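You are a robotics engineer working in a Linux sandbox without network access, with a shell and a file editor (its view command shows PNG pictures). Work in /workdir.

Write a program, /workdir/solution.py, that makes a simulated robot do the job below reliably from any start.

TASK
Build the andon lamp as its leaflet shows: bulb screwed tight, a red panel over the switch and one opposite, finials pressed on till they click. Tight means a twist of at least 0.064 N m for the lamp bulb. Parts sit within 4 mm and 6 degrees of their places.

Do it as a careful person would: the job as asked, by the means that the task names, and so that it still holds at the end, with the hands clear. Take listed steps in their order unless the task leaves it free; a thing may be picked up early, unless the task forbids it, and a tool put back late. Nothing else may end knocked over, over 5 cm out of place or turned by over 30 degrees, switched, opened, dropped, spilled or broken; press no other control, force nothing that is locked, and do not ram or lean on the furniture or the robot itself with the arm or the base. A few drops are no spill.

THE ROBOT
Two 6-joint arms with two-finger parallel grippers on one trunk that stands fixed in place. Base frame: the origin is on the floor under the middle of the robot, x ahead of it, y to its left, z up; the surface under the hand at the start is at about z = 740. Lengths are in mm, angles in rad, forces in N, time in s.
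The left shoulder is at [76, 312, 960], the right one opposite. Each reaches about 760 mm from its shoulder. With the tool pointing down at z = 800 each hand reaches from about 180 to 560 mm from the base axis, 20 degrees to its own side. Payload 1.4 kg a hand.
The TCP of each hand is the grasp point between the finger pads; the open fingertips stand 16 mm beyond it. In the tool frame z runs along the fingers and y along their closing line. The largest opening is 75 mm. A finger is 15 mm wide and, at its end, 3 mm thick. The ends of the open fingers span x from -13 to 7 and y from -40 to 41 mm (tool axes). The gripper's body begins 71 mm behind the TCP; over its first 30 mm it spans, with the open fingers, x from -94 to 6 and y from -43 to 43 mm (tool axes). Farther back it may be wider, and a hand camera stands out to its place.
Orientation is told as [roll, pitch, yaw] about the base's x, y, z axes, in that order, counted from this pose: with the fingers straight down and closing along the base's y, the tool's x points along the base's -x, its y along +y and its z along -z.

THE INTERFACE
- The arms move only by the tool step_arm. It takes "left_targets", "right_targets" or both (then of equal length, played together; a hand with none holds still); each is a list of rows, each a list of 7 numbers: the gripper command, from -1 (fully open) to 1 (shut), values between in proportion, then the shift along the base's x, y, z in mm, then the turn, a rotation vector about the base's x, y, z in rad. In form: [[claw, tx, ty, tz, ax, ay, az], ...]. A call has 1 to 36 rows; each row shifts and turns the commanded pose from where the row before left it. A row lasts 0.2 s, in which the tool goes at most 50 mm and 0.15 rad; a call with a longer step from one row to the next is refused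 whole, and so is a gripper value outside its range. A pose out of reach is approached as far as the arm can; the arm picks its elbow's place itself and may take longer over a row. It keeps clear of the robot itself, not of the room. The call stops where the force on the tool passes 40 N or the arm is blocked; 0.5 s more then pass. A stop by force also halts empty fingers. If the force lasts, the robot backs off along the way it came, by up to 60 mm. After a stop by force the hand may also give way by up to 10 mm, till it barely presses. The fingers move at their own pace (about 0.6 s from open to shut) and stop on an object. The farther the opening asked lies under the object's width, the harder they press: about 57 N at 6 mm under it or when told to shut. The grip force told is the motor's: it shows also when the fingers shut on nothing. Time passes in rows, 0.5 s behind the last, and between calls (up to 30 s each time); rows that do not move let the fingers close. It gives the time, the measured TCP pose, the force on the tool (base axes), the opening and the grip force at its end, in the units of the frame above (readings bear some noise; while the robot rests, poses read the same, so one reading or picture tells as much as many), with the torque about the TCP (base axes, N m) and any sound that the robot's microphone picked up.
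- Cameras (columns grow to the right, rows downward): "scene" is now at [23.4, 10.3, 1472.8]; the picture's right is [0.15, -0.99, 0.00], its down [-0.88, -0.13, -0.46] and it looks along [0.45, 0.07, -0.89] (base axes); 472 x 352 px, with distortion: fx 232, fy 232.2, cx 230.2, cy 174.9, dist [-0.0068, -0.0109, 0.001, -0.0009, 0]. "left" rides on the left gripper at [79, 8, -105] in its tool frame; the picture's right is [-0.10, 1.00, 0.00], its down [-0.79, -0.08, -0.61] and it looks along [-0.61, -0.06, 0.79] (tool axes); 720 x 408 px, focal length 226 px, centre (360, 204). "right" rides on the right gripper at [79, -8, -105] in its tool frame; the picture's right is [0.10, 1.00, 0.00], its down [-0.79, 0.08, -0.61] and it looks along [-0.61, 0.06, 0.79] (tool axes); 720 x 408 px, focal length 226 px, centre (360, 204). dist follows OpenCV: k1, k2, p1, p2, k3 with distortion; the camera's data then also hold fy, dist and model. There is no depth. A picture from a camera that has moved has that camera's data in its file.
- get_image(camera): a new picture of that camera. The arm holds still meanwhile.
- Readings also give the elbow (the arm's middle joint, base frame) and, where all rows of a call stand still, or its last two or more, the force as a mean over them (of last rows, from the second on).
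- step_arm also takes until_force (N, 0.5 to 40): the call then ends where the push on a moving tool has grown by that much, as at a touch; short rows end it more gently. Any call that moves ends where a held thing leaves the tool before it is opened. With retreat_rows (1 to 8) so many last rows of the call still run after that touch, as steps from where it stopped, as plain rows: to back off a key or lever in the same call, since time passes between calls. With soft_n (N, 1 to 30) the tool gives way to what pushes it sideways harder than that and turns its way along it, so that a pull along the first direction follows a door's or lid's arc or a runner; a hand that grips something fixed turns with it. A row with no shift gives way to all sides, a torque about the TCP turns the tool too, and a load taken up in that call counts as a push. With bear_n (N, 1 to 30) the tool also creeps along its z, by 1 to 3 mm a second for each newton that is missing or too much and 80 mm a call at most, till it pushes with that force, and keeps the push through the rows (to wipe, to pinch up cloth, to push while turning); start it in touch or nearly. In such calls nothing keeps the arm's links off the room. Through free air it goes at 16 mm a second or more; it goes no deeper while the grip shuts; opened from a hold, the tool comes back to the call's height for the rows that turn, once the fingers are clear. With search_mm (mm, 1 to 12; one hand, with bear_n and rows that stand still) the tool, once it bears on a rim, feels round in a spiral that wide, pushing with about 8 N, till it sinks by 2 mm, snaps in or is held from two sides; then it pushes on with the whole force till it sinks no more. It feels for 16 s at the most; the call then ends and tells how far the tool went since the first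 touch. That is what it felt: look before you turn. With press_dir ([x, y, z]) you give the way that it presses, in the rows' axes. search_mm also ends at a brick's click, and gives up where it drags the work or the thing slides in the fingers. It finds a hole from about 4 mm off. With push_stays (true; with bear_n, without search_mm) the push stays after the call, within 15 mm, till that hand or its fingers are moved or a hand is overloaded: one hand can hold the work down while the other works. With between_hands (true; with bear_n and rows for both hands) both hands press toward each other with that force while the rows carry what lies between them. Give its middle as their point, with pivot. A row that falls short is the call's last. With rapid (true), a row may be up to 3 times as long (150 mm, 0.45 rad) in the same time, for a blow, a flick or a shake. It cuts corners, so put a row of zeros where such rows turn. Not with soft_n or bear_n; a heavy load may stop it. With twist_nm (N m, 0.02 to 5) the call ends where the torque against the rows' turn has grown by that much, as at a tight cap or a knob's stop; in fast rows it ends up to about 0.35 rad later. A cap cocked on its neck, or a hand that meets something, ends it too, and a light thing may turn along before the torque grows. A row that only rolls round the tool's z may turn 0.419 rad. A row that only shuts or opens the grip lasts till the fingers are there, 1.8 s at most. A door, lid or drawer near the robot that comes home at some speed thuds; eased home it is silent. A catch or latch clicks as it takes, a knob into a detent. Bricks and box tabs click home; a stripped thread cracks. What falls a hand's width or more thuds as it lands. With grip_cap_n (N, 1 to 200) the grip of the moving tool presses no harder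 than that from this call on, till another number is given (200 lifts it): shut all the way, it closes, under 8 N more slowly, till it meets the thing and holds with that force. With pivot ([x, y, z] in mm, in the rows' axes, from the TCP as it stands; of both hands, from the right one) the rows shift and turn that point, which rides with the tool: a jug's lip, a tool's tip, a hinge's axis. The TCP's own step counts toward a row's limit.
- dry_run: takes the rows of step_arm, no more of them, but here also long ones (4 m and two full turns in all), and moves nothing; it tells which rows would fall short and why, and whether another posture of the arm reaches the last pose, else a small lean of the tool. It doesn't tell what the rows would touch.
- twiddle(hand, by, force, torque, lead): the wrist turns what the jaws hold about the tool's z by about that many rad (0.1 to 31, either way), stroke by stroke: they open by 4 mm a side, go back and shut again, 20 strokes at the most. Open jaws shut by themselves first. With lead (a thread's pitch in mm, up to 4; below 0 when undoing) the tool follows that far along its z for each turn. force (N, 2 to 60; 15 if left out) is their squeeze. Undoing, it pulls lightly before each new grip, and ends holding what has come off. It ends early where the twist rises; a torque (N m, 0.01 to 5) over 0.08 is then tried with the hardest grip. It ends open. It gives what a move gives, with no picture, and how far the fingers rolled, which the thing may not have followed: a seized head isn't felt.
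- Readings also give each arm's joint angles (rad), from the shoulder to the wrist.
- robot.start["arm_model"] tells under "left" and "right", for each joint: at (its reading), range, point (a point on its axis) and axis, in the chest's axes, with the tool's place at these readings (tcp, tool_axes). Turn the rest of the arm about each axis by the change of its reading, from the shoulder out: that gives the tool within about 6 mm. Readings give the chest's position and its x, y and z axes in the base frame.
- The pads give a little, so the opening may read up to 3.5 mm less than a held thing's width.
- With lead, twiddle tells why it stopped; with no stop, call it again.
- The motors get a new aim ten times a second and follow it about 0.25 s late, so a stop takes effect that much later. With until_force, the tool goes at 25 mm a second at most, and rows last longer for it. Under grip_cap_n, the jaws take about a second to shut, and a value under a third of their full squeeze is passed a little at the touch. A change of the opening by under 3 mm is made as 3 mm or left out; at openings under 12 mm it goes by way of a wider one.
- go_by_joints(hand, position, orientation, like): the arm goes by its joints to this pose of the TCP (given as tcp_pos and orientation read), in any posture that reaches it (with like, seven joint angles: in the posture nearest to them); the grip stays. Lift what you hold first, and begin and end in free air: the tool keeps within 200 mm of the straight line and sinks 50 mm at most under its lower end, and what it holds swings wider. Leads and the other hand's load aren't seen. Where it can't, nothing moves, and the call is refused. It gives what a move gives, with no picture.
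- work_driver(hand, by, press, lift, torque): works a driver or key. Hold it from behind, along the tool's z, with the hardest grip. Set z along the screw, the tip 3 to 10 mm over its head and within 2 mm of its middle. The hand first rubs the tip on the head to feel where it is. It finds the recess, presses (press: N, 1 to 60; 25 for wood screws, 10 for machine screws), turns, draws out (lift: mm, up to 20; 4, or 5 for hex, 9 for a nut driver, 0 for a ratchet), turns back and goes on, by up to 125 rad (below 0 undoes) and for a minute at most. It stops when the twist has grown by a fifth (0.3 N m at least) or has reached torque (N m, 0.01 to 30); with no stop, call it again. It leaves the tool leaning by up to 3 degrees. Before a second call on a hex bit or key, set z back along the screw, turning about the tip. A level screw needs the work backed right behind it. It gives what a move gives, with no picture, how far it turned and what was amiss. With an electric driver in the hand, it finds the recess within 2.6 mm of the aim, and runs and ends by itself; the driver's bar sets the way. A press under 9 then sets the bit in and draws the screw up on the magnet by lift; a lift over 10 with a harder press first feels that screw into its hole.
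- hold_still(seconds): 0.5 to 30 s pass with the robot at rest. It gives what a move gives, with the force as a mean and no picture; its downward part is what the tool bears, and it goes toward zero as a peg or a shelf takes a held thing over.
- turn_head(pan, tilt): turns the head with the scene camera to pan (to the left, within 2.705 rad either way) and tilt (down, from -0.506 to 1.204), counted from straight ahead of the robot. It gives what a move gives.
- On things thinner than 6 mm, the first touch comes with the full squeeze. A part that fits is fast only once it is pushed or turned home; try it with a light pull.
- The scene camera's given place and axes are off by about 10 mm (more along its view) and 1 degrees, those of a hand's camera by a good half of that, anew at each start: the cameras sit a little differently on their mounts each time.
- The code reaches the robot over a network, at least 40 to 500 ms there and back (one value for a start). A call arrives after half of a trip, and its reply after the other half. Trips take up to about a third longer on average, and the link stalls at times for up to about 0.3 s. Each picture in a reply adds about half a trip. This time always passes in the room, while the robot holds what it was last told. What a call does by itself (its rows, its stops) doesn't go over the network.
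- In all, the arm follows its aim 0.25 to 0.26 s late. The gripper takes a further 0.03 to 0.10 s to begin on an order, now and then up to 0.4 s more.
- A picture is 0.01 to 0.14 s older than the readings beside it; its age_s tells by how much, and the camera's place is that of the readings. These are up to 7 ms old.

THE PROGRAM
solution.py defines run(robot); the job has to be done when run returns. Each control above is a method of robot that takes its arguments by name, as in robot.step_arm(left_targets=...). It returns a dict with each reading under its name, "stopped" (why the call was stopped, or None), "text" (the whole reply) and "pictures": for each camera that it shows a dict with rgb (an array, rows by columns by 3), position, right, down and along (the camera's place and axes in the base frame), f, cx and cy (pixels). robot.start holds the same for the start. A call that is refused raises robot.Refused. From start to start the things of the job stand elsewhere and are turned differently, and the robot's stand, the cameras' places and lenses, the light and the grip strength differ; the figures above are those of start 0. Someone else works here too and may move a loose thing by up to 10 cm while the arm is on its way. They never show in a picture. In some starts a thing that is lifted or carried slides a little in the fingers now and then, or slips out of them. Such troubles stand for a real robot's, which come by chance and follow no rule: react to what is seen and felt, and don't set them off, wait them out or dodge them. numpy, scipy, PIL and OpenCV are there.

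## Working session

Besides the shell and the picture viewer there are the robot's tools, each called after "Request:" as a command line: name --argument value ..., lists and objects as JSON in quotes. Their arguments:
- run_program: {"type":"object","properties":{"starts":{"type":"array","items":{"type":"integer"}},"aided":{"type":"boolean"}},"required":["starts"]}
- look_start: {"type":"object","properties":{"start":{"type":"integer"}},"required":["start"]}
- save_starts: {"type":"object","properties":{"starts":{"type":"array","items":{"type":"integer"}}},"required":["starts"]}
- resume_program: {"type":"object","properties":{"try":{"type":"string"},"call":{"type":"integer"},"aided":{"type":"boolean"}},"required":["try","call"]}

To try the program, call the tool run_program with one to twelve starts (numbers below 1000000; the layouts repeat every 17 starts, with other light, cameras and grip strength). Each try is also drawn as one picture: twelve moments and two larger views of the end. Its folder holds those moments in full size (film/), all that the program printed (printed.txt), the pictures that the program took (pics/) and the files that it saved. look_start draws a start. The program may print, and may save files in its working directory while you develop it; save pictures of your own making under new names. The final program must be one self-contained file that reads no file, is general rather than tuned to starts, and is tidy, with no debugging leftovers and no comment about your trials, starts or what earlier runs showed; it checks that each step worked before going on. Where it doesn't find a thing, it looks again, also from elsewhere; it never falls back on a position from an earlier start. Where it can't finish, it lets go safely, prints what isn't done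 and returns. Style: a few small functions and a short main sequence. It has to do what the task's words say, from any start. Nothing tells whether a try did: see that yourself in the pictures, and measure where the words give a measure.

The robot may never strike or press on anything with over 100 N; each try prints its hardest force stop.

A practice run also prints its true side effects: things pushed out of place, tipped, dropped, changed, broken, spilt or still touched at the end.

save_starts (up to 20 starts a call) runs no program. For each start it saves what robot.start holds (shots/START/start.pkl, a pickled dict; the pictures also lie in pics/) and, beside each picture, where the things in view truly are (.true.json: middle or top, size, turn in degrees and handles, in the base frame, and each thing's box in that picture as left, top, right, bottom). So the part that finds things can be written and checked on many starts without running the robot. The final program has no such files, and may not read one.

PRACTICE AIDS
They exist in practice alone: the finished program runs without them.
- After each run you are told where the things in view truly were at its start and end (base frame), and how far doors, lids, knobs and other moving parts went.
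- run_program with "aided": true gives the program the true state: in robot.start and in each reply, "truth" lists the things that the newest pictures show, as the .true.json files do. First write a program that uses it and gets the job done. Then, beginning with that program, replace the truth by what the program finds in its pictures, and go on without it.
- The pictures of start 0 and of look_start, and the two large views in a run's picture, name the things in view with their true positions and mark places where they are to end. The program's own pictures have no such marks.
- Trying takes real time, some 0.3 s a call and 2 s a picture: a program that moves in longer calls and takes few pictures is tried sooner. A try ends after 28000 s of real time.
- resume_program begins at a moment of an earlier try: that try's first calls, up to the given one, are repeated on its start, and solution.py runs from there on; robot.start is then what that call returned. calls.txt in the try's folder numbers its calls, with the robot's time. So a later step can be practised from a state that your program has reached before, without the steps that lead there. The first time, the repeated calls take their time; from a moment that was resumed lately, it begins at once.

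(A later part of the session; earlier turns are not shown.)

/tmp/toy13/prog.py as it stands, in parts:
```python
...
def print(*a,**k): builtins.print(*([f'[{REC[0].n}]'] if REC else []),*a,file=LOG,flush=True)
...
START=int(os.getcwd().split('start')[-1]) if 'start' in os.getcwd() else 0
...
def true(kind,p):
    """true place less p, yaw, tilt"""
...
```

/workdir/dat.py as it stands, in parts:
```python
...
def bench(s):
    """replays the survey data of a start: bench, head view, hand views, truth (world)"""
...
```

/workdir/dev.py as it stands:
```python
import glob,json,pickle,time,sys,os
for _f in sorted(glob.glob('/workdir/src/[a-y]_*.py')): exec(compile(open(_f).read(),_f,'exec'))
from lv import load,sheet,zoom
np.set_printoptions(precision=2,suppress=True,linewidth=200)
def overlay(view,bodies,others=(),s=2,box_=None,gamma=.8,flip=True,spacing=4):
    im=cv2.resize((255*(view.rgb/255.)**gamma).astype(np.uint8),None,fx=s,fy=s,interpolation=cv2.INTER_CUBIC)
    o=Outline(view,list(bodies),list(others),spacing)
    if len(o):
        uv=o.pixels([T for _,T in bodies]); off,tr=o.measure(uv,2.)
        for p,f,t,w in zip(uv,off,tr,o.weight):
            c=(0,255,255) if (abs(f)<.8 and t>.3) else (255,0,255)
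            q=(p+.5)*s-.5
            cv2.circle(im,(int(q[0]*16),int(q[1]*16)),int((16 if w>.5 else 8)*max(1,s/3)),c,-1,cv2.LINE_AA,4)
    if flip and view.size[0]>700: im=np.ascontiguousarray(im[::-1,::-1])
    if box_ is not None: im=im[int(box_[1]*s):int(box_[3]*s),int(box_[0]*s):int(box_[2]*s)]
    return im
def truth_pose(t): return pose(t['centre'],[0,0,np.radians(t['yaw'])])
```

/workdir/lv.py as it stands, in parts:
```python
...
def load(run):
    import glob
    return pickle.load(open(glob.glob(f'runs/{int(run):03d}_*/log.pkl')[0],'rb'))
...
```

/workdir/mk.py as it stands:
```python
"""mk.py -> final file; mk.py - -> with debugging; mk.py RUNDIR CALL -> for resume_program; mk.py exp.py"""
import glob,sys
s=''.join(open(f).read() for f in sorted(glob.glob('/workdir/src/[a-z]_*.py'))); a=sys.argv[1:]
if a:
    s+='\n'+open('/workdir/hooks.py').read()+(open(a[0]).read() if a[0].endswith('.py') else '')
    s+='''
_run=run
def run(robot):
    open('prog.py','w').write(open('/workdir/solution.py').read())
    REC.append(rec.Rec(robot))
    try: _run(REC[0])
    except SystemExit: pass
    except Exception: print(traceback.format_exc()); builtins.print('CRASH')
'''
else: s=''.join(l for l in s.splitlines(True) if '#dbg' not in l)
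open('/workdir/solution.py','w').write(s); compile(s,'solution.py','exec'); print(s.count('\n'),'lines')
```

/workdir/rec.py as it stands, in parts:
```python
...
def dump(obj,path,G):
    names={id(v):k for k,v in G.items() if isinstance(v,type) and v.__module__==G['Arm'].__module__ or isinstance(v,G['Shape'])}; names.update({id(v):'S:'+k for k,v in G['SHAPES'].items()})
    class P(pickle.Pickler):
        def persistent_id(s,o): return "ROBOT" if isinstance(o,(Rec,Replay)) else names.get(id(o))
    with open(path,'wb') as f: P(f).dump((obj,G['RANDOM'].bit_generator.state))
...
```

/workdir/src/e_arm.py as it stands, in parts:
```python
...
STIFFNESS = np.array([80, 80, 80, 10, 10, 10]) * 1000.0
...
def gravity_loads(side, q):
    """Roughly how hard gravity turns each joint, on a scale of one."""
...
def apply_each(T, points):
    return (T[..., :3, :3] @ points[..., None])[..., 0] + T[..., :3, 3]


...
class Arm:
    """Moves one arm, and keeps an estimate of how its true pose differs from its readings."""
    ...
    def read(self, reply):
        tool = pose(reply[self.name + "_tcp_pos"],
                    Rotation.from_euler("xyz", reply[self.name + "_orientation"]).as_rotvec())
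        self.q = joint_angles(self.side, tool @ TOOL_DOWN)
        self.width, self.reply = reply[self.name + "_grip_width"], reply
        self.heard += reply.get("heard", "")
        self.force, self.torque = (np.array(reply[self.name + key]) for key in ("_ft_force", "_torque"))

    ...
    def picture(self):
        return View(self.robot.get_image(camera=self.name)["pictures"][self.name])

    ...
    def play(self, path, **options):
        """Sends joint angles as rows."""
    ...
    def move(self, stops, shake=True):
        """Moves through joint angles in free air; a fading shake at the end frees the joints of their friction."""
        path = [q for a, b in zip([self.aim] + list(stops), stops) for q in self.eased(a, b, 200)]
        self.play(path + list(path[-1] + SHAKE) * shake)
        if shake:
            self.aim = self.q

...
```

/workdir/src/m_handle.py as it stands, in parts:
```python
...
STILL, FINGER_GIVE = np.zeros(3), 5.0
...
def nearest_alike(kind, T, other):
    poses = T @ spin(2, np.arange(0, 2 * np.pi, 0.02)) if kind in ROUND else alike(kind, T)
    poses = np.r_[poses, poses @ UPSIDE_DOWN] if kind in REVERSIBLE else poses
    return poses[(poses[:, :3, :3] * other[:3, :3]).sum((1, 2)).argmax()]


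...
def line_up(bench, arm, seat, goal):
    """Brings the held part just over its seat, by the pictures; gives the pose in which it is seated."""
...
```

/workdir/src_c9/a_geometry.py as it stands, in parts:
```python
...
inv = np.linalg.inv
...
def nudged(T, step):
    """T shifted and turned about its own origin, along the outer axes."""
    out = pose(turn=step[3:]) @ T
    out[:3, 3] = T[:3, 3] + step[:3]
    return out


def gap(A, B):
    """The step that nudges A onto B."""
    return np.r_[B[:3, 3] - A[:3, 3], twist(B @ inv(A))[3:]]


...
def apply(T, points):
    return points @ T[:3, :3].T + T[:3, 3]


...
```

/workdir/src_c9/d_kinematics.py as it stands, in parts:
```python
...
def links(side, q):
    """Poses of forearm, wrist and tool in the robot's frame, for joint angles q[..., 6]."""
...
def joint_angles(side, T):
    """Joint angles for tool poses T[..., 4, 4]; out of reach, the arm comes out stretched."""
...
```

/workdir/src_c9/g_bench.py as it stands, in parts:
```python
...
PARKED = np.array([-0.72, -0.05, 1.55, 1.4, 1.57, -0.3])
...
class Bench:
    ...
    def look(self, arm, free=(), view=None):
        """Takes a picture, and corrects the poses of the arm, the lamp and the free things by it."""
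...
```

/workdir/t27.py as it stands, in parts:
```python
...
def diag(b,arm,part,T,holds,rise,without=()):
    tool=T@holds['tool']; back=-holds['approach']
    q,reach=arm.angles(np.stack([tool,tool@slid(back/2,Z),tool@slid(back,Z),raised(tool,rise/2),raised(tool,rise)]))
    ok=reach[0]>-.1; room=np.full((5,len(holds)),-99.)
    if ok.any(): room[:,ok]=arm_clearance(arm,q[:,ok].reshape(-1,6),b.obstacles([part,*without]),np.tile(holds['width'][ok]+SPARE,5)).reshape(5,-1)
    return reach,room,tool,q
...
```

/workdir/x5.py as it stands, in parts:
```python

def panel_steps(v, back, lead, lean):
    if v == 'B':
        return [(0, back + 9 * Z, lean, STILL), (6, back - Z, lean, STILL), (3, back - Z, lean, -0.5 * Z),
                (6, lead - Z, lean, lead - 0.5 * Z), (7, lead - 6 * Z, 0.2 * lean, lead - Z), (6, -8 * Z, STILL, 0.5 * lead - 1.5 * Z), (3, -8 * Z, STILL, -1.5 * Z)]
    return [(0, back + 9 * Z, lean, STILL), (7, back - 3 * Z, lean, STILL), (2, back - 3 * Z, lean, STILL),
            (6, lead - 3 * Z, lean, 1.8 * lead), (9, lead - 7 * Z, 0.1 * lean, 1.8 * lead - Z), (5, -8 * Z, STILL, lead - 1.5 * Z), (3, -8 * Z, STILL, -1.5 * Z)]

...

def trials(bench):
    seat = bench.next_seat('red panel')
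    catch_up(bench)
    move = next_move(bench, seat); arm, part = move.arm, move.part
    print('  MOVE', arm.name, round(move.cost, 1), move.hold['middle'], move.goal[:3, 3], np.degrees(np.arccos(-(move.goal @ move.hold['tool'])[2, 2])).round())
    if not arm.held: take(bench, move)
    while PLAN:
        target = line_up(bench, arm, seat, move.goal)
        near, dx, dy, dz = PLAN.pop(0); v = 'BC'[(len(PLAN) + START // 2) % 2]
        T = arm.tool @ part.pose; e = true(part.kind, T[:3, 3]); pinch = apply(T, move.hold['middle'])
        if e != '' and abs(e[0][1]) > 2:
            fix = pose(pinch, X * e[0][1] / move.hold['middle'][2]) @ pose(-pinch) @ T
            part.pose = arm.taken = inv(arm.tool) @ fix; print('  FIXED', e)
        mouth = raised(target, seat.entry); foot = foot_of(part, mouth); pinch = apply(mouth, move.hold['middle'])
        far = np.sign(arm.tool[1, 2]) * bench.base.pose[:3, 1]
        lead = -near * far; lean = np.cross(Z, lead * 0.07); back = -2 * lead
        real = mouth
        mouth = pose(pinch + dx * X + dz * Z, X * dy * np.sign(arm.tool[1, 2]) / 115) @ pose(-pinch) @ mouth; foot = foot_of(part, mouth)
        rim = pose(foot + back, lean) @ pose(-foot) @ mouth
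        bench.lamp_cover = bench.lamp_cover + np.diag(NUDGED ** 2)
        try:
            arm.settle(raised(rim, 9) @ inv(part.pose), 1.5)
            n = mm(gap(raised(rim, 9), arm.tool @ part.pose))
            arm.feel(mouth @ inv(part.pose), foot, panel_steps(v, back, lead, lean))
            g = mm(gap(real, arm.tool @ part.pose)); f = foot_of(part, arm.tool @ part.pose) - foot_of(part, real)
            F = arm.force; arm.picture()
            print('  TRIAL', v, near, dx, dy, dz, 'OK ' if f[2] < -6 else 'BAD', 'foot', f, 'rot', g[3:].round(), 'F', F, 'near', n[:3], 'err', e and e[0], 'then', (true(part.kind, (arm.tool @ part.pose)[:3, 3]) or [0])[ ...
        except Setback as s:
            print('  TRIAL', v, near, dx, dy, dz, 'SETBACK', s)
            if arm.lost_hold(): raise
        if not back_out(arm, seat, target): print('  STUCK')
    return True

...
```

```bash
cd /workdir && cat > t69.py <<'E'
from dev import *
import pickle
np.set_printoptions(precision=1,suppress=True,linewidth=200)
R=pickle.load(open('/tmp/resid.pkl','rb'))
# band: residual after plain moves in free air, by the way of the last motion; offset of the integrated command taken out by running median of shakes
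D=[]
for key in sorted({(r[0],r[1],r[3],r[4]) for r in R}):
    S=[r for r in R if (r[0],r[1],r[3],r[4])==key]
    sh=[r for r in S if r[5]=='shake']
    if len(sh)<5: continue
    T=lambda q:links(key[2],q)[2]
    G=np.array([gap(T(r[7]),T(r[6])) for r in sh]); U=np.array([r[2] for r in sh])
    for r in S:
        if r[5]!='plain': continue
        off=np.median(G[np.argsort(abs(U-r[2]))[:7]],0); c=joint_angles(key[2],nudged(T(r[7]),off)); way=r[7]-r[8]
        D.append(np.r_[gravity_loads(key[2],r[6]),way,(r[6]-c)*1e3,r[1]])
D=np.array(D); print(len(D))
for j in range(6):
    print('J',j+1)
    L=abs(D[:,j]); edges=np.unique(np.percentile(L,[0,20,40,60,80,100]))
    for lo,hi in zip(edges,edges[1:]):
        m=(L>=lo)&(L<=hi); a=D[m&(D[:,6+j]>.08),12+j]; b=D[m&(D[:,6+j]<-.08),12+j]
        if len(a)>3 and len(b)>3: print('  load %.2f-%.2f'%(lo,hi),len(a),len(b),'plus',np.percentile(a,[25,50,75]),'minus',np.percentile(b,[25,50,75]),'half band %.1f'%((np.median(b)-np.median(a))/2))
E
python t69.py
```

```text
3702
J 1
J 2
  load 0.40-0.79 94 546 plus [-19.2 -14.8 -10.1] minus [ 5.  10.2 14.4] half band 12.5
  load 0.79-1.00 209 220 plus [-21.  -15.7 -12.1] minus [ 4.6 11.8 16.5] half band 13.8
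  load 1.00-1.11 200 93 plus [-24.8 -18.  -12.4] minus [ 8.2 14.8 18.5] half band 16.4
  load 1.11-1.20 181 60 plus [-24.9 -18.  -11. ] minus [10.1 17.1 21.4] half band 17.6
  load 1.20-1.50 293 71 plus [-25.1 -18.3 -12.7] minus [14.7 18.9 23. ] half band 18.6
J 3
  load 0.26-0.96 273 166 plus [-13.2  -7.2  -1.5] minus [-0.9  6.7 12.3] half band 7.0
  load 0.96-1.06 184 235 plus [-15.4  -9.7  -2.9] minus [-7.   2.8 12.1] half band 6.3
  load 1.06-1.10 298 221 plus [-22.2 -15.9  -9.6] minus [-3.4  4.  10.2] half band 9.9
  load 1.10-1.20 156 209 plus [-17.8  -9.7  -2.6] minus [ 0.1 10.  19. ] half band 9.9
  load 1.20-1.53 210 154 plus [-15.9  -7.8  -0.5] minus [-3.1  9.3 18.8] half band 8.6
J 4
  load 0.00-0.09 291 112 plus [-12.4  -8.   -1.6] minus [ 7.9 13.9 20.5] half band 11.0
  load 0.09-0.20 314 114 plus [-11.7  -6.3  -0.5] minus [ 3.3 11.1 16.7] half band 8.7
  load 0.20-0.29 417 89 plus [-11.6  -5.7   0.9] minus [ 6.4 13.  21.4] half band 9.3
  load 0.29-0.45 266 177 plus [-14.9  -9.2  -1.4] minus [ 0.4  9.4 15.8] half band 9.3
  load 0.45-1.00 215 247 plus [-15.9 -10.1  -4.4] minus [-4.   6.7 14.7] half band 8.4
J 5
  load 0.00-0.03 237 132 plus [-15.4 -11.3  -6.7] minus [ 2.8  7.  11.2] half band 9.2
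  load 0.03-0.11 100 103 plus [-11.9  -8.   -4.6] minus [ 5.4  9.3 13.8] half band 8.7
  load 0.11-0.23 160 161 plus [-11.4  -7.   -2.8] minus [ 5.8  8.9 12.5] half band 8.0
  load 0.23-0.42 188 184 plus [-12.3  -8.5  -3.8] minus [ 4.9  8.4 11.5] half band 8.4
  load 0.42-0.84 129 197 plus [-12.3  -8.9  -1.4] minus [ 1.   6.5 10.3] half band 7.7
J 6
  load 0.00-0.00 71 85 plus [-10.5  -7.3  -0.6] minus [ 3.7  8.1 11.5] half band 7.7
  load 0.00-0.01 80 100 plus [-9.9 -5.7 -2.2] minus [ 4.5  8.7 11.8] half band 7.2
  load 0.01-0.02 252 240 plus [-9.8 -5.6 -2.3] minus [ 4.5  8.  11.9] half band 6.8
  load 0.02-0.04 251 265 plus [-10.4  -6.4  -2.7] minus [ 3.   7.5 10.7] half band 7.0
  load 0.04-0.19 308 336 plus [-10.1  -6.6  -2.8] minus [ 2.   7.3 11.5] half band 6.9
```

```bash
cd /workdir && python - <<'E'
import pickle,numpy as np
from dev import *
np.set_printoptions(precision=2,suppress=True,linewidth=200)
R=pickle.load(open('/tmp/resid.pkl','rb'))
for s,u in((81,141),(91,152),(93,197),(69,245),(84,176),(86,181),(94,190),(80,234)):
    r=[r for r in R if r[0]==26 and r[1]==s and r[2]<u-1][-1]; print(s,r[3],r[6],links(r[3],r[6])[2][:3,3],gravity_loads(r[3],r[6]))
E
grep -n "at grasp" runs/025_start80/log.txt | tail -8 | cut -c1-200
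```

```text
81 1 [ 0.33  0.73  0.76  1.29  0.73 -0.99] [ 489.9    48.3  1029.69] [ 0.    1.13  1.11  0.3   0.62 -0.02]
91 1 [ 0.43  0.9   0.35  1.4   0.95 -1.08] [ 515.3    19.2  1045.79] [0.   1.19 1.08 0.43 0.44 0.04]
93 -1 [ 0.57  0.84  0.93  0.24  0.64 -0.41] [ 517.3   137.9  1027.29] [0.   1.37 1.39 0.74 0.32 0.01]
69 -1 [ 0.44  0.72  0.85  0.84  0.71 -0.81] [ 517.4    31.4  1042.39] [0.   1.23 1.27 0.56 0.51 0.02]
84 1 [0.09 0.62 0.97 1.41 0.97 1.7 ] [ 497.9   129.7  1046.89] [ 0.    1.04  1.05  0.13  0.58 -0.01]
86 -1 [ 0.36  0.64  0.9   0.99  0.74 -0.92] [ 511.2   -22.6  1050.39] [0.   1.16 1.23 0.49 0.54 0.02]
94 -1 [ 0.51  0.74  0.94  0.54  0.57 -0.56] [ 498.     90.   1045.69] [ 0.    1.28  1.33  0.63  0.47 -0.  ]
80 1 [ 0.34  0.66  0.89  1.01  0.72 -0.86] [ 510.9    28.3  1046.59] [0.   1.16 1.22 0.47 0.56 0.  ]
372:[676]   at grasp [ 1.6 -0.4 -0.7 -0.2 -1.3 -2. ] [-1.   0.6  1.4] (array([0.2, 0.1, 0.6]), -152.0, 0)
389:[701]   at grasp [ 0.9  0.7 -1.5  0.8 -5.2  4. ] [-2.1  1.5 -0.2] (array([-0.4, -0.4, -0.1]), 70.0, 0)
402:[721]   at grasp [ -0.8   0.7   4.5  -2.2 -10.6   1.2] [-2.4  1.2 -2.1] (array([-0.8, -0.8,  0.8]), 28.0, 0)
413:[736]   at grasp [-2.3  0.8 -0.9  2.6  6.2  2.6] [-1.   0.8  0.5] (array([-17.8, 418. , 184. ]), 29.0, 0)
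423:[754]   at grasp [-1.6  0.   4.9  1.3 -2.6 -4.6] [0.8 0.5 0. ] (array([ -9.8, 108.6,   0.2]), 30.0, 0)
440:[775]   at grasp [ 1.7  1.   3.4  4.9 -0.9 -1.8] [ 3.5  1.  -0.2] (array([-132.4,  188.7,  196.2]), 30.0, 0)
447:[791]   at grasp [ 0.1 -0.6 -1.2  2.8 -0.8  3. ] [-2.1  1.  -0.9] (array([131. , 289.5, 185.2]), 30.0, 0)
457:[810]   at grasp [ 0.2 -1.2 -0.8  0.6  0.4 -3.9] [ 0.7  0.4 -0.4] (array([110.3,  10. ,  -0.1]), 30.0, 0)
```

```bash
cd /workdir && cat > x6.py <<'E'

def run(robot):
    import pickle
    arms = [Arm(robot, "left"), Arm(robot, "right")]
    for arm in arms: arm.claw = 0.6; arm.move([PARKED])
    P = np.array([0.6, 1.7, -1.2, 1.2, 1, 0.9]) / 1000; short = [20, -17, 14, -11, 8, -5, 2, 0]; long = [20, -20, 19, -18, 17, -15, 13, -11, 8, -5, 2, 0]
    J2 = lambda k: P * [1, k, 1, 1, 1, 1]
    V = dict(S0=np.outer(short, P), S1=np.outer(short, J2(1.35)), S2=np.outer(short, P * [1, 1, -0.85, -1, 1, 1]), S3=np.outer(long, P),
             S4=np.outer([14, 14, -13, -13, 11, 11, -9, -9, 6, -3, 0], P), S5=np.outer(long, J2(1.35)),
             F0=14 * P, F1=14 * J2(1.45), F2=14 * J2(1.85), F3=14 * J2(1.45) * [1, 1, -0.85, -1, 1, 1])
    out = []
    for arm, home in zip(arms, ([0.33, 0.73, 0.7, 1.29, 0.73, -0.99], [0.5, 0.78, 0.9, 0.5, 0.6, -0.55])):
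        arm.move([np.array(home)]); aim = arm.aim
        for rep in range(2):
            d = np.array([0.03, 0.06, 0.05, 0.04, 0.04, 0.04]) * [1, 1, (1, -1)[rep], (-1, 1)[rep], 1, 1]
            for name, v in V.items():
                for s in (1, -1):
                    path = [aim + s * d * k for k in (0.4, 0.8, 1, 1)]
                    if name[0] == 'S': path += [aim + s * d * k for k in (0.7, 0.35, 0.1, 0)] + list(aim + v)
                    else: path += [aim + s * d * max(0, 1 - r / 8) + (-1) ** r * min(1, (13 - r) / 4) * v for r in range(1, 14)]
                    try: arm.play(path)
                    except Setback as e: print('setback', e); arm.move([aim]); continue
                    out.append((arm.side, rep, name, s, d, arm.q - aim, gap(links(arm.side, aim)[2], links(arm.side, arm.q)[2])))
        arm.move([PARKED])
    pickle.dump(out, open('shake.pkl', 'wb'))
E
python mk.py x6.py
```

```text
2447 lines
```

Request:
run_program --starts '[81,91,84,86,94,80]' --aided true

```text
start 81: the program ran to its end; ended at 371 s after 86 calls; force stops 0; side effects: none; picture: runs/027_start81/film.png
truly, at the start (base frame, mm): battery pack middle [270.0, -195.0, 759.0], turned 171.0 degrees; bulb holder middle [448.0, -220.0, 766.0], turned 100.0 degrees; lamp post middle [515.0, -120.0, 839.0], turned -90.0 degrees; red lamp panel middle [283.0, 220.0, 813.0], turned -90.0 degrees; plain rail middle [390.0, 325.0, 756.0], turned 0.0 degrees; lamp post middle [515.0, -180.0, 839.0], turned -90.0 degrees; cream lamp panel middle [353.0, 220.0, 813.0], turned -90.0 degrees; plain rail middle [316.0, 401.0, 756.0], turned -177.0 degrees; lamp post middle [515.0, -240.0, 839.0], turned -90.0 degrees; red lamp panel middle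 [423.0, 220.0, 813.0], turned -90.0 degrees; lipped rail middle [383.0, 533.0, 751.0], turned 31.0 degrees; lamp post middle [515.0, -300.0, 839.0], turned -90.0 degrees; cream lamp panel middle [493.0, 220.0, 813.0], turned -90.0 degrees; lipped rail middle [390.0, 460.0, 762.0], turned 0.0 degrees; lamp bulb middle [562.0, -239.0, 767.0], turned 86.0 degrees; brass finial middle [345.0, -220.0, 760.0], turned -104.0 degrees
truly, at the end (base frame, mm): battery pack middle [270.0, -195.0, 759.0], turned 171.0 degrees; bulb holder middle [448.0, -220.0, 766.0], turned 100.0 degrees; lamp post middle [515.0, -120.0, 839.0], turned -90.0 degrees; red lamp panel middle [283.0, 220.0, 813.0], turned -90.0 degrees; plain rail middle [390.0, 325.0, 756.0], turned 0.0 degrees; lamp post middle [515.0, -180.0, 839.0], turned -90.0 degrees; cream lamp panel middle [353.0, 220.0, 813.0], turned -90.0 degrees; plain rail middle [316.0, 401.0, 756.0], turned -177.0 degrees; lamp post middle [515.0, -240.0, 839.0], turned -90.0 degrees; red lamp panel middle [423.0, 220.0, 813.0], turned -90.0 degrees; lipped rail middle [383.0, 533.0, 751.0], turned 31.0 degrees; lamp post middle [515.0, -300.0, 839.0], turned -90.0 degrees; cream lamp panel middle [493.0, 220.0, 813.0], turned -90.0 degrees; lipped rail middle [390.0, 460.0, 762.0], turned 0.0 degrees; lamp bulb middle [562.0, -239.0, 767.0], turned 86.0 degrees; brass finial middle [551.0, -138.0, 760.0], turned -135.0 degrees

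start 91: the program ran to its end; ended at 370 s after 86 calls; force stops 0; side effects: none; picture: runs/027_start91/film.png
truly, at the start (base frame, mm): battery pack middle [242.0, -128.0, 759.0], turned 178.0 degrees; bulb holder middle [379.0, -188.0, 766.0], turned -59.0 degrees; lamp post middle [515.0, -120.0, 839.0], turned -90.0 degrees; red lamp panel middle [283.0, 220.0, 813.0], turned -90.0 degrees; plain rail middle [390.0, 325.0, 756.0], turned 0.0 degrees; lamp post middle [515.0, -180.0, 839.0], turned -90.0 degrees; cream lamp panel middle [353.0, 220.0, 813.0], turned -90.0 degrees; plain rail middle [351.0, 372.0, 756.0], turned 179.0 degrees; lamp post middle [515.0, -240.0, 839.0], turned -90.0 degrees; red lamp panel middle [423.0, 220.0, 813.0], turned -90.0 degrees; lipped rail middle [499.0, 469.0, 762.0], turned 40.0 degrees; lamp post middle [515.0, -300.0, 839.0], turned -90.0 degrees; cream lamp panel middle [493.0, 220.0, 813.0], turned -90.0 degrees; lipped rail middle [332.0, 528.0, 749.0], turned -179.0 degrees; lamp bulb middle [455.0, -323.0, 767.0], turned -14.0 degrees; brass finial middle [582.0, -16.0, 748.0], turned -71.0 degrees
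truly, at the end (base frame, mm): battery pack middle [242.0, -128.0, 759.0], turned 178.0 degrees; bulb holder middle [379.0, -188.0, 766.0], turned -59.0 degrees; lamp post middle [515.0, -120.0, 839.0], turned -90.0 degrees; red lamp panel middle [283.0, 220.0, 813.0], turned -90.0 degrees; plain rail middle [390.0, 325.0, 756.0], turned 0.0 degrees; lamp post middle [515.0, -180.0, 839.0], turned -90.0 degrees; cream lamp panel middle [353.0, 220.0, 813.0], turned -90.0 degrees; plain rail middle [351.0, 372.0, 756.0], turned 179.0 degrees; lamp post middle [515.0, -240.0, 839.0], turned -90.0 degrees; red lamp panel middle [423.0, 220.0, 813.0], turned -90.0 degrees; lipped rail middle [499.0, 469.0, 762.0], turned 40.0 degrees; lamp post middle [515.0, -300.0, 839.0], turned -90.0 degrees; cream lamp panel middle [493.0, 220.0, 813.0], turned -90.0 degrees; lipped rail middle [332.0, 528.0, 749.0], turned -179.0 degrees; lamp bulb middle [455.0, -323.0, 767.0], turned -14.0 degrees; brass finial middle [582.0, -16.0, 748.0], turned -71.0 degrees

start 84: the program ran to its end; ended at 370 s after 86 calls; force stops 0; side effects: none; picture: runs/027_start84/film.png
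truly, at the start (base frame, mm): battery pack middle [429.0, -64.0, 759.0], turned -109.0 degrees; bulb holder middle [296.0, 20.0, 766.0], turned 50.0 degrees; lamp post middle [565.0, -20.0, 839.0], turned -90.0 degrees; red lamp panel middle [333.0, 320.0, 813.0], turned -90.0 degrees; plain rail middle [440.0, 425.0, 756.0], turned 0.0 degrees; lamp post middle [565.0, -80.0, 839.0], turned -90.0 degrees; cream lamp panel middle [403.0, 320.0, 813.0], turned -90.0 degrees; plain rail middle [440.0, 470.0, 756.0], turned 0.0 degrees; lamp post middle [565.0, -140.0, 839.0], turned -90.0 degrees; red lamp panel middle [473.0, 320.0, 813.0], turned -90.0 degrees; lipped rail middle [503.0, 560.0, 762.0], turned -53.0 degrees; lamp post middle [565.0, -200.0, 839.0], turned -90.0 degrees; cream lamp panel middle [543.0, 320.0, 813.0], turned -90.0 degrees; lipped rail middle [404.0, 650.0, 751.0], turned -180.0 degrees; lamp bulb middle [320.0, -185.0, 767.0], turned 175.0 degrees; brass finial middle [642.0, 12.0, 749.0], turned 15.0 degrees
truly, at the end (base frame, mm): battery pack middle [429.0, -64.0, 759.0], turned -109.0 degrees; bulb holder middle [296.0, 20.0, 766.0], turned 50.0 degrees; lamp post middle [565.0, -20.0, 839.0], turned -90.0 degrees; red lamp panel middle [333.0, 320.0, 813.0], turned -90.0 degrees; plain rail middle [440.0, 425.0, 756.0], turned 0.0 degrees; lamp post middle [565.0, -80.0, 839.0], turned -90.0 degrees; cream lamp panel middle [403.0, 320.0, 813.0], turned -90.0 degrees; plain rail middle [440.0, 470.0, 756.0], turned 0.0 degrees; lamp post middle [565.0, -140.0, 839.0], turned -90.0 degrees; red lamp panel middle [473.0, 320.0, 813.0], turned -90.0 degrees; lipped rail middle [503.0, 560.0, 762.0], turned -53.0 degrees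; lamp post middle [565.0, -200.0, 839.0], turned -90.0 degrees; cream lamp panel middle [543.0, 320.0, 813.0], turned -90.0 degrees; lipped rail middle [404.0, 650.0, 751.0], turned -180.0 degrees; lamp bulb middle [320.0, -185.0, 767.0], turned 175.0 degrees; brass finial middle [642.0, 12.0, 749.0], turned 15.0 degrees

start 86: the program ran to its end; ended at 379 s after 86 calls; force stops 0; side effects: none; picture: runs/027_start86/film.png
truly, at the start (base frame, mm): battery pack middle [628.0, 41.0, 755.0], turned 91.0 degrees; bulb holder middle [306.0, -199.0, 766.0], turned -123.0 degrees; lamp post middle [565.0, -170.0, 839.0], turned -90.0 degrees; red lamp panel middle [333.0, 170.0, 813.0], turned -90.0 degrees; plain rail middle [389.0, 271.0, 756.0], turned -12.0 degrees; lamp post middle [565.0, -230.0, 839.0], turned -90.0 degrees; cream lamp panel middle [403.0, 170.0, 813.0], turned -90.0 degrees; plain rail middle [359.0, 419.0, 756.0], turned 172.0 degrees; lamp post middle [565.0, -290.0, 839.0], turned -90.0 degrees; red lamp panel middle [473.0, 170.0, 813.0], turned -90.0 degrees; lipped rail middle [563.0, 358.0, 762.0], turned -75.0 degrees; lamp post middle [565.0, -350.0, 839.0], turned -90.0 degrees; cream lamp panel middle [543.0, 170.0, 813.0], turned -90.0 degrees; lipped rail middle [427.0, 502.0, 751.0], turned -21.0 degrees; lamp bulb middle [326.0, -284.0, 767.0], turned 55.0 degrees; brass finial middle [448.0, 146.0, 760.0], turned 93.0 degrees
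truly, at the end (base frame, mm): battery pack middle [628.0, 41.0, 755.0], turned 91.0 degrees; bulb holder middle [306.0, -199.0, 766.0], turned -123.0 degrees; lamp post middle [565.0, -170.0, 839.0], turned -90.0 degrees; red lamp panel middle [333.0, 170.0, 813.0], turned -90.0 degrees; plain rail middle [389.0, 271.0, 756.0], turned -12.0 degrees; lamp post middle [565.0, -230.0, 839.0], turned -90.0 degrees; cream lamp panel middle [403.0, 170.0, 813.0], turned -90.0 degrees; plain rail middle [359.0, 419.0, 756.0], turned 172.0 degrees; lamp post middle [565.0, -290.0, 839.0], turned -90.0 degrees; red lamp panel middle [473.0, 170.0, 813.0], turned -90.0 degrees; lipped rail middle [563.0, 358.0, 762.0], turned -75.0 degrees; lamp post middle [565.0, -350.0, 839.0], turned -90.0 degrees; cream lamp panel middle [543.0, 170.0, 813.0], turned -90.0 degrees; lipped rail middle [427.0, 502.0, 751.0], turned -21.0 degrees; lamp bulb middle [326.0, -284.0, 767.0], turned 55.0 degrees; brass finial middle [555.0, -260.0, 760.0], turned 177.0 degrees

start 94: the program ran to its end; ended at 369 s after 86 calls; force stops 0; side effects: none; picture: runs/027_start94/film.png
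truly, at the start (base frame, mm): battery pack middle [313.0, -56.0, 759.0], turned -167.0 degrees; bulb holder middle [391.0, -170.0, 766.0], turned -21.0 degrees; lamp post middle [565.0, -70.0, 839.0], turned -90.0 degrees; red lamp panel middle [333.0, 270.0, 813.0], turned -90.0 degrees; plain rail middle [440.0, 375.0, 756.0], turned 0.0 degrees; lamp post middle [565.0, -130.0, 839.0], turned -90.0 degrees; cream lamp panel middle [403.0, 270.0, 813.0], turned -90.0 degrees; plain rail middle [455.0, 620.0, 749.0], turned 152.0 degrees; lamp post middle [565.0, -190.0, 839.0], turned -90.0 degrees; red lamp panel middle [473.0, 270.0, 813.0], turned -90.0 degrees; lipped rail middle [440.0, 465.0, 762.0], turned 0.0 degrees; lamp post middle [565.0, -250.0, 839.0], turned -90.0 degrees; cream lamp panel middle [543.0, 270.0, 813.0], turned -90.0 degrees; lipped rail middle [440.0, 510.0, 762.0], turned 0.0 degrees; lamp bulb middle [484.0, -283.0, 767.0], turned 14.0 degrees; brass finial middle [428.0, -107.0, 760.0], turned -7.0 degrees
truly, at the end (base frame, mm): battery pack middle [313.0, -56.0, 759.0], turned -167.0 degrees; bulb holder middle [391.0, -170.0, 766.0], turned -21.0 degrees; lamp post middle [565.0, -70.0, 839.0], turned -90.0 degrees; red lamp panel middle [333.0, 270.0, 813.0], turned -90.0 degrees; plain rail middle [440.0, 375.0, 756.0], turned 0.0 degrees; lamp post middle [565.0, -130.0, 839.0], turned -90.0 degrees; cream lamp panel middle [403.0, 270.0, 813.0], turned -90.0 degrees; plain rail middle [455.0, 620.0, 749.0], turned 152.0 degrees; lamp post middle [565.0, -190.0, 839.0], turned -90.0 degrees; red lamp panel middle [473.0, 270.0, 813.0], turned -90.0 degrees; lipped rail middle [440.0, 465.0, 762.0], turned 0.0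 degrees; lamp post middle [565.0, -250.0, 839.0], turned -90.0 degrees; cream lamp panel middle [543.0, 270.0, 813.0], turned -90.0 degrees; lipped rail middle [440.0, 510.0, 762.0], turned 0.0 degrees; lamp bulb middle [484.0, -283.0, 767.0], turned 14.0 degrees; brass finial middle [586.0, 67.0, 760.0], turned -53.0 degrees

start 80: the program ran to its end; ended at 380 s after 86 calls; force stops 0; side effects: none; picture: runs/027_start80/film.png
truly, at the start (base frame, mm): battery pack middle [322.0, -86.0, 759.0], turned 9.0 degrees; bulb holder middle [291.0, -261.0, 766.0], turned 99.0 degrees; lamp post middle [565.0, -170.0, 839.0], turned -90.0 degrees; red lamp panel middle [333.0, 170.0, 813.0], turned -90.0 degrees; plain rail middle [440.0, 275.0, 756.0], turned 0.0 degrees; lamp post middle [565.0, -230.0, 839.0], turned -90.0 degrees; cream lamp panel middle [403.0, 170.0, 813.0], turned -90.0 degrees; plain rail middle [381.0, 322.0, 756.0], turned 5.0 degrees; lamp post middle [565.0, -290.0, 839.0], turned -90.0 degrees; red lamp panel middle [473.0, 170.0, 813.0], turned -90.0 degrees; lipped rail middle [344.0, 392.0, 762.0], turned -177.0 degrees; lamp post middle [565.0, -350.0, 839.0], turned -90.0 degrees; cream lamp panel middle [543.0, 170.0, 813.0], turned -90.0 degrees; lipped rail middle [368.0, 488.0, 754.0], turned 30.0 degrees; lamp bulb middle [423.0, -408.0, 767.0], turned -18.0 degrees; brass finial middle [362.0, 77.0, 760.0], turned 95.0 degrees
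truly, at the end (base frame, mm): battery pack middle [322.0, -86.0, 759.0], turned 9.0 degrees; bulb holder middle [291.0, -261.0, 766.0], turned 99.0 degrees; lamp post middle [565.0, -170.0, 839.0], turned -90.0 degrees; red lamp panel middle [333.0, 170.0, 813.0], turned -90.0 degrees; plain rail middle [440.0, 275.0, 756.0], turned 0.0 degrees; lamp post middle [565.0, -230.0, 839.0], turned -90.0 degrees; cream lamp panel middle [403.0, 170.0, 813.0], turned -90.0 degrees; plain rail middle [381.0, 322.0, 756.0], turned 5.0 degrees; lamp post middle [565.0, -290.0, 839.0], turned -90.0 degrees; red lamp panel middle [473.0, 170.0, 813.0], turned -90.0 degrees; lipped rail middle [344.0, 392.0, 762.0], turned -177.0 degrees; lamp post middle [565.0, -350.0, 839.0], turned -90.0 degrees; cream lamp panel middle [543.0, 170.0, 813.0], turned -90.0 degrees; lipped rail middle [368.0, 488.0, 754.0], turned 30.0 degrees; lamp bulb middle [423.0, -408.0, 767.0], turned -18.0 degrees; brass finial middle [362.0, 77.0, 760.0], turned 95.0 degrees
```

```bash
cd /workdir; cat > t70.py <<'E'
import pickle,glob,numpy as np
np.set_printoptions(precision=1,suppress=True,linewidth=200)
O=[pickle.load(open(f,'rb')) for f in sorted(glob.glob('runs/027_*/shake.pkl'))]
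for side in (1,-1):
  for name in sorted({o[2] for o in O[0]}):
    H=[];G=[]
    for out in O:
        for rep in (0,1):
            p=[o for o in out if o[:3]==(side,rep,name)]
            if len(p)==2: H.append((p[0][5]-p[1][5])/2*np.sign(p[0][4])*1e3); G.append((p[0][6]-p[1][6])/2*[1,1,1,1e3,1e3,1e3])
    H=np.array(H);G=np.array(G); print(side,name,'hyst',H.mean(0),'sd',H.std(0),'cart rms',np.sqrt((G**2).mean(0)))
for out in O[:3]:
    print(np.array([(a[6]+b[6])/2 for a,b in zip(out[::2],out[1::2])])[:,[0,2]].T)
E
python t70.py
```

```text
1 F0 hyst [ 0.4  0.2  0.9  0.5  0.5 -0. ] sd [ 0.9  5.1 11.   6.9  1.8  1.9] cart rms [0.5 0.5 2.3 2.1 4.9 1.8]
1 F1 hyst [ 1.2 -0.8 -3.1 -1.1  0.3  1.1] sd [1.  5.3 9.  5.3 1.6 2.2] cart rms [0.9 0.7 2.6 2.1 6.5 1.6]
1 F2 hyst [ 1.8 -5.2 -5.4 -4.   0.7  2. ] sd [ 2.   7.1 15.6  7.9  1.4  2.4] cart rms [1.  1.1 2.4 2.5 5.6 1.5]
1 F3 hyst [ 1.2 -1.7 -4.4 -3.6  0.8  1.2] sd [1.3 6.3 9.4 5.1 1.  2.6] cart rms [0.7 0.8 2.4 1.4 4.6 1.5]
1 S0 hyst [-0.1 -0.4  6.9  5.   0.   0.1] sd [0.8 4.8 9.6 5.7 0.9 2.1] cart rms [0.4 0.4 1.7 1.3 3.3 1.6]
1 S1 hyst [ 0.2  1.7 -4.4 -2.7 -0.1 -0.2] sd [1.4 3.3 9.  5.8 1.5 2.4] cart rms [0.5 0.5 1.9 1.8 3.8 1.2]
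1 S2 hyst [ 0.1  0.7  2.3  1.   0.  -0.2] sd [1.  4.  9.5 4.6 0.9 1.2] cart rms [0.4 0.5 2.3 2.  4.3 1.3]
1 S3 hyst [ 0.1 -2.4  2.7  0.7 -0.1  0.7] sd [0.8 5.2 8.6 5.1 1.  2.1] cart rms [0.7 0.4 2.2 1.7 4.7 1.3]
1 S4 hyst [ 0.3  0.1 -1.5 -0.6 -0.2 -1.5] sd [0.8 5.  9.9 7.1 1.1 2.1] cart rms [0.5 0.4 1.8 1.3 3.2 1.9]
1 S5 hyst [-0.3  2.3 -0.3 -0.6  0.  -0.3] sd [ 1.3  6.3 12.   6.8  1.6  2.6] cart rms [0.7 0.7 2.7 2.  5.8 1.4]
-1 F0 hyst [ 1.   2.8 -0.8 -0.3  0.9 -0.3] sd [0.8 4.3 7.1 4.2 1.2 2. ] cart rms [0.7 0.7 3.  3.4 4.8 1.7]
-1 F1 hyst [ 1.   2.5  5.   3.2  0.4 -0.3] sd [1.1 5.  9.4 7.5 2.1 2.5] cart rms [0.7 0.8 1.8 2.3 3.2 2.2]
-1 F2 hyst [ 1.1 -0.5  4.2  2.2 -0.1 -0.3] sd [ 1.   9.4 11.8  7.8  1.8  2. ] cart rms [1.1 0.8 3.1 3.1 6.5 1.9]
-1 F3 hyst [ 0.8  0.1 -1.   0.4 -0.8 -0.8] sd [1.1 4.1 6.2 4.5 1.5 1.7] cart rms [0.8 0.6 2.9 2.9 5.4 2.1]
-1 S0 hyst [ 0.1  1.2  1.8  1.7  0.1 -0.3] sd [1.  4.2 6.6 6.5 1.8 2.3] cart rms [0.7 0.5 1.4 2.2 3.2 1.2]
-1 S1 hyst [-0.1 -1.  -4.7 -2.7 -0.5  0.8] sd [0.9 5.  6.  4.2 1.7 2.2] cart rms [0.8 0.3 1.7 2.3 4.5 1.5]
-1 S2 hyst [ 0.4 -1.8 -3.2 -0.1  0.6  1.1] sd [1.1 5.7 8.3 5.4 2.6 2.6] cart rms [0.9 0.6 1.7 1.8 3.1 2.2]
-1 S3 hyst [-0.3  0.6 -1.  -0.4  0.1  0. ] sd [1.2 4.6 4.8 4.1 1.5 1.8] cart rms [0.6 0.6 2.4 2.  4.6 1.1]
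-1 S4 hyst [ 0.3 -1.8  2.8  1.9  1.2  0.8] sd [0.9 3.5 6.2 3.7 1.6 1.5] cart rms [0.6 0.5 2.1 2.1 4.4 1.7]
-1 S5 hyst [-0.1 -0.2  0.1 -0.2 -0.7 -0.3] sd [0.9 6.1 6.5 5.2 1.5 2.3] cart rms [0.7 0.4 2.5 2.4 4.  1.6]
[[ 0.4  0.5  0.9  1.3  0.  -0.   1.1  0.8  0.9  0.2  1.1  0.8  0.9  0.6  1.6  2.   0.8  1.5  1.4  4.   0.7 -1.1  0.4  0.9 -0.2  0.8 -0.1 -0.3  0.8 -0.5  0.2  1.7 -0.6  1.6  1.3  1.7  1.1  0.8  0.5
   3. ]
 [ 2.6  5.   0.3  3.3  9.7  3.6  4.3  7.6  8.7  4.7  3.  -1.   1.7  1.   6.6 -3.2  9.3  0.2  9.2  1.3 -6.4 -6.7 -7.3 -7.3 -5.4 -2.2 -5.4 -2.9 -5.8 -5.2 -8.5 -2.2 -4.8 -5.7 -1.8 -7.6 -1.9 -4.7 -5.3
  -4.9]]
[[-0.8 -1.2 -1.  -1.4 -2.2 -1.2 -1.  -2.1 -0.5 -2.1 -1.8 -2.2 -2.4 -3.2 -3.1 -3.2 -2.7 -3.  -3.1 -3.7  0.5 -0.2  1.1  0.3  0.9  1.5  1.6  1.   1.2  3.2  1.   0.8  2.   2.3  3.1  2.7  1.7  3.   3.8
   2.4]
 [-2.8  0.7 -0.4 -0.6  2.4  2.9 -3.6  4.8  3.3  0.8  1.8  0.4  1.3  0.   3.3  1.9  2.1  5.9  1.9  2.8 -6.4 -4.  -2.1 -4.9 -1.2 -2.7 -5.  -4.1 -2.2 -2.3 -1.8 -2.3 -4.3  0.7 -3.5 -2.8 -2.1 -1.  -6.1
  -2.1]]
[[-0.1 -0.1 -0.3  0.3  0.9  0.4  0.9  0.8  0.9  0.3  0.7  1.   0.3  2.   1.2  1.2  1.7  1.5  2.6  2.2  0.7  0.3 -0.2  0.8 -0.2  0.6  0.4  0.7  0.3  0.6  0.6  0.2  0.9  1.6  1.5  1.3  1.5  1.3  2.4
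   2.6]
 [-1.4 -4.8 -1.4 -5.6 -0.1 -0.1  1.  -0.7  2.1 -1.8 -3.3 -5.4 -4.7 -2.9 -2.2 -3.1 -2.2 -0.7 -2.6 -5.6 -1.9  0.4 -1.  -2.6  1.5 -0.2 -0.4 -2.7 -1.6  0.2 -0.8 -0.4 -1.5  0.7  1.1 -2.2 -1.  -1.7 -3.3
  -5.1]]
```

```bash
cd /workdir && python - <<'E'
import pickle,numpy as np
from dev import *
np.set_printoptions(precision=2,suppress=True,linewidth=200)
for side,q in ((1,[.33,.73,.76,1.29,.73,-.99]),(-1,[.57,.84,.93,.24,.64,-.41]),(1,[.09,.62,.97,1.41,.97,1.7]),(-1,[.36,.64,.9,.99,.74,-.92])):
    q=np.array(q); T=links(side,q)[2]; p=apply(inv(T),T[:3,3]+8*T[:3,2]-115*Z)
    J=(apply_each(links(side,q+1e-4*np.eye(6))[2],p)-apply(T,p))/1e-4; C=J.T@np.diag(1/STIFFNESS)@J; K=inv(C)
    print('C',C.ravel(),' force for 1mm down',-K[:,2],'eig',np.linalg.eigvalsh(C))
E
```

```text
C [14.27  0.49  1.63  0.49  8.6  -3.19  1.63 -3.19  5.11]  force for 1mm down [ 0.03 -0.1  -0.27] eig [ 2.97 10.45 14.55]
C [12.77 -1.29  3.33 -1.29  4.98  3.2   3.33  3.2   9.43]  force for 1mm down [ 0.06  0.12 -0.17] eig [ 2.55  9.77 14.87]
C [10.63  0.98  1.52  0.98  7.79 -3.25  1.52 -3.25  5.19]  force for 1mm down [ 0.05 -0.13 -0.29] eig [ 2.58 10.   11.04]
C [13.86 -1.25  2.97 -1.25  7.9   3.27  2.97  3.27  6.47]  force for 1mm down [ 0.06  0.11 -0.24] eig [ 2.95 10.38 14.91]
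```

```bash
cd /workdir && python - <<'E'
s=open('x5.py').read()
i=s.index('def panel_steps'); j=s.index('def trials')
s=s[:i]+'''def panel_steps(v, back, lead, lean, n):
    if v == 'B':
        return [(0, back + 9 * Z, lean, STILL), (6, back - Z, lean, STILL), (3, back - Z, lean, -0.5 * Z),
                (6, lead - Z, lean, lead - 0.5 * Z), (7, lead - 3 * Z, 0.2 * lean, lead - Z), (6, -3 * Z, STILL, 0.5 * lead - 2 * Z), (3, -3 * Z, STILL, -2 * Z)]
    if v == 'D':
        return [(0, back + 9 * Z, lean, STILL), (6, back - Z, lean, STILL), (3, back - Z + 3 * n, lean, -0.5 * Z), (5, back - Z - 3 * n, lean, -0.8 * Z),
                (3, -Z, lean, 0.3 * lead - 0.8 * Z), (4, lead - Z + 2.5 * n, 0.7 * lean, 0.7 * lead - Z), (5, lead - Z - 2.5 * n, 0.3 * lean, 0.7 * lead - 1.5 * Z),
                (5, 2 * n - Z, STILL, 0.3 * lead - 2 * Z), (5, -2 * Z, STILL, -2 * Z)]
    return [(0, 9 * Z, STILL, STILL), (6, -Z, STILL, STILL), (3, 3.5 * n - Z, STILL, -0.8 * Z), (5, -3.5 * n - Z, STILL, -Z), (3, -Z, STILL, 0.6 * lead - 1.2 * Z),
            (3, 3 * n - Z, STILL, -1.5 * Z), (3, -Z, STILL, -0.6 * lead - 1.5 * Z), (3, -3 * n - Z, STILL, -1.5 * Z), (3, -Z, STILL, 0.7 * lead - 2 * Z), (3, -Z, STILL, -0.5 * lead - 2 * Z), (4, -2 * Z, STILL, -2 * Z)]

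ERRORS = [(0,0,0),(2.5,1.5,0),(-2.5,-1.5,0),(2.5,-1.5,0),(-2.5,1.5,0),(0,1.5,-6),(4.5,0,0),(-4.5,0,0)]
PLAN = [('BDE'[(k + START) % 3], *e) for e in ERRORS for k in range(3)]

'''+s[j:]
s=s.replace("near, dx, dy, dz = PLAN.pop(0); v = 'BC'[(len(PLAN) + START // 2) % 2]","v, dx, dy, dz = PLAN.pop(0); near = 1")
s=s.replace("lean = np.cross(Z, lead * 0.07); back = -2 * lead","lean = np.cross(Z, lead * 0.07) * (v != 'E'); back = -1.3 * lead * (v != 'E')")
s=s.replace("panel_steps(v, back, lead, lean))\n            g","panel_steps(v, back, lead, lean, X))\n            g")
s=s.replace("move.hold['middle'][2])","53)").replace("abs(e[0][1]) > 2:","abs(e[0][1]) > 2.2:")
s=s.replace("        target = line_up(bench, arm, seat, move.goal)\n","""        if len(PLAN) % 3 == 0 or 'target' not in locals(): target = line_up(bench, arm, seat, move.goal)
        else: bench.look(arm, [p.part for p in seat.posts]); target = nearest_alike(part.kind, seat.pose, move.goal)
""")
s=s.replace("F = arm.force; arm.picture()","F = arm.force").replace(""", 'then', (true(part.kind, (arm.tool @ part.pose)[:3, 3]) or [0])[0]""","")
open('x7.py','w').write(s)
E
python mk.py x7.py; sed -n '/^def trials/,/^def run/p' x7.py
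```

```text
2480 lines
def trials(bench):
    seat = bench.next_seat('red panel')
    catch_up(bench)
    move = next_move(bench, seat); arm, part = move.arm, move.part
    print('  MOVE', arm.name, round(move.cost, 1), move.hold['middle'], move.goal[:3, 3], np.degrees(np.arccos(-(move.goal @ move.hold['tool'])[2, 2])).round())
    if not arm.held: take(bench, move)
    while PLAN:
        if len(PLAN) % 3 == 0 or 'target' not in locals(): target = line_up(bench, arm, seat, move.goal)
        else: bench.look(arm, [p.part for p in seat.posts]); target = nearest_alike(part.kind, seat.pose, move.goal)
        v, dx, dy, dz = PLAN.pop(0); near = 1
        T = arm.tool @ part.pose; e = true(part.kind, T[:3, 3]); pinch = apply(T, move.hold['middle'])
        if e != '' and abs(e[0][1]) > 2.2:
            fix = pose(pinch, X * e[0][1] / 53) @ pose(-pinch) @ T
            part.pose = arm.taken = inv(arm.tool) @ fix; print('  FIXED', e)
        mouth = raised(target, seat.entry); foot = foot_of(part, mouth); pinch = apply(mouth, move.hold['middle'])
        far = np.sign(arm.tool[1, 2]) * bench.base.pose[:3, 1]
        lead = -near * far; lean = np.cross(Z, lead * 0.07) * (v != 'E'); back = -1.3 * lead * (v != 'E')
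        real = mouth
        mouth = pose(pinch + dx * X + dz * Z, X * dy * np.sign(arm.tool[1, 2]) / 115) @ pose(-pinch) @ mouth; foot = foot_of(part, mouth)
        rim = pose(foot + back, lean) @ pose(-foot) @ mouth
        bench.lamp_cover = bench.lamp_cover + np.diag(NUDGED ** 2)
        try:
            arm.settle(raised(rim, 9) @ inv(part.pose), 1.5)
            n = mm(gap(raised(rim, 9), arm.tool @ part.pose))
            arm.feel(mouth @ inv(part.pose), foot, panel_steps(v, back, lead, lean, X))
            g = mm(gap(real, arm.tool @ part.pose)); f = foot_of(part, arm.tool @ part.pose) - foot_of(part, real)
            F = arm.force
            print('  TRIAL', v, near, dx, dy, dz, 'OK ' if f[2] < -6 else 'BAD', 'foot', f, 'rot', g[3:].round(), 'F', F, 'near', n[:3], 'err', e and e[0], 'J4 %.2f' % arm.q[3])
        except Setback as s:
            print('  TRIAL', v, near, dx, dy, dz, 'SETBACK', s)
            if arm.lost_hold(): raise
        if not back_out(arm, seat, target): print('  STUCK')
    return True

def run(robot):
```

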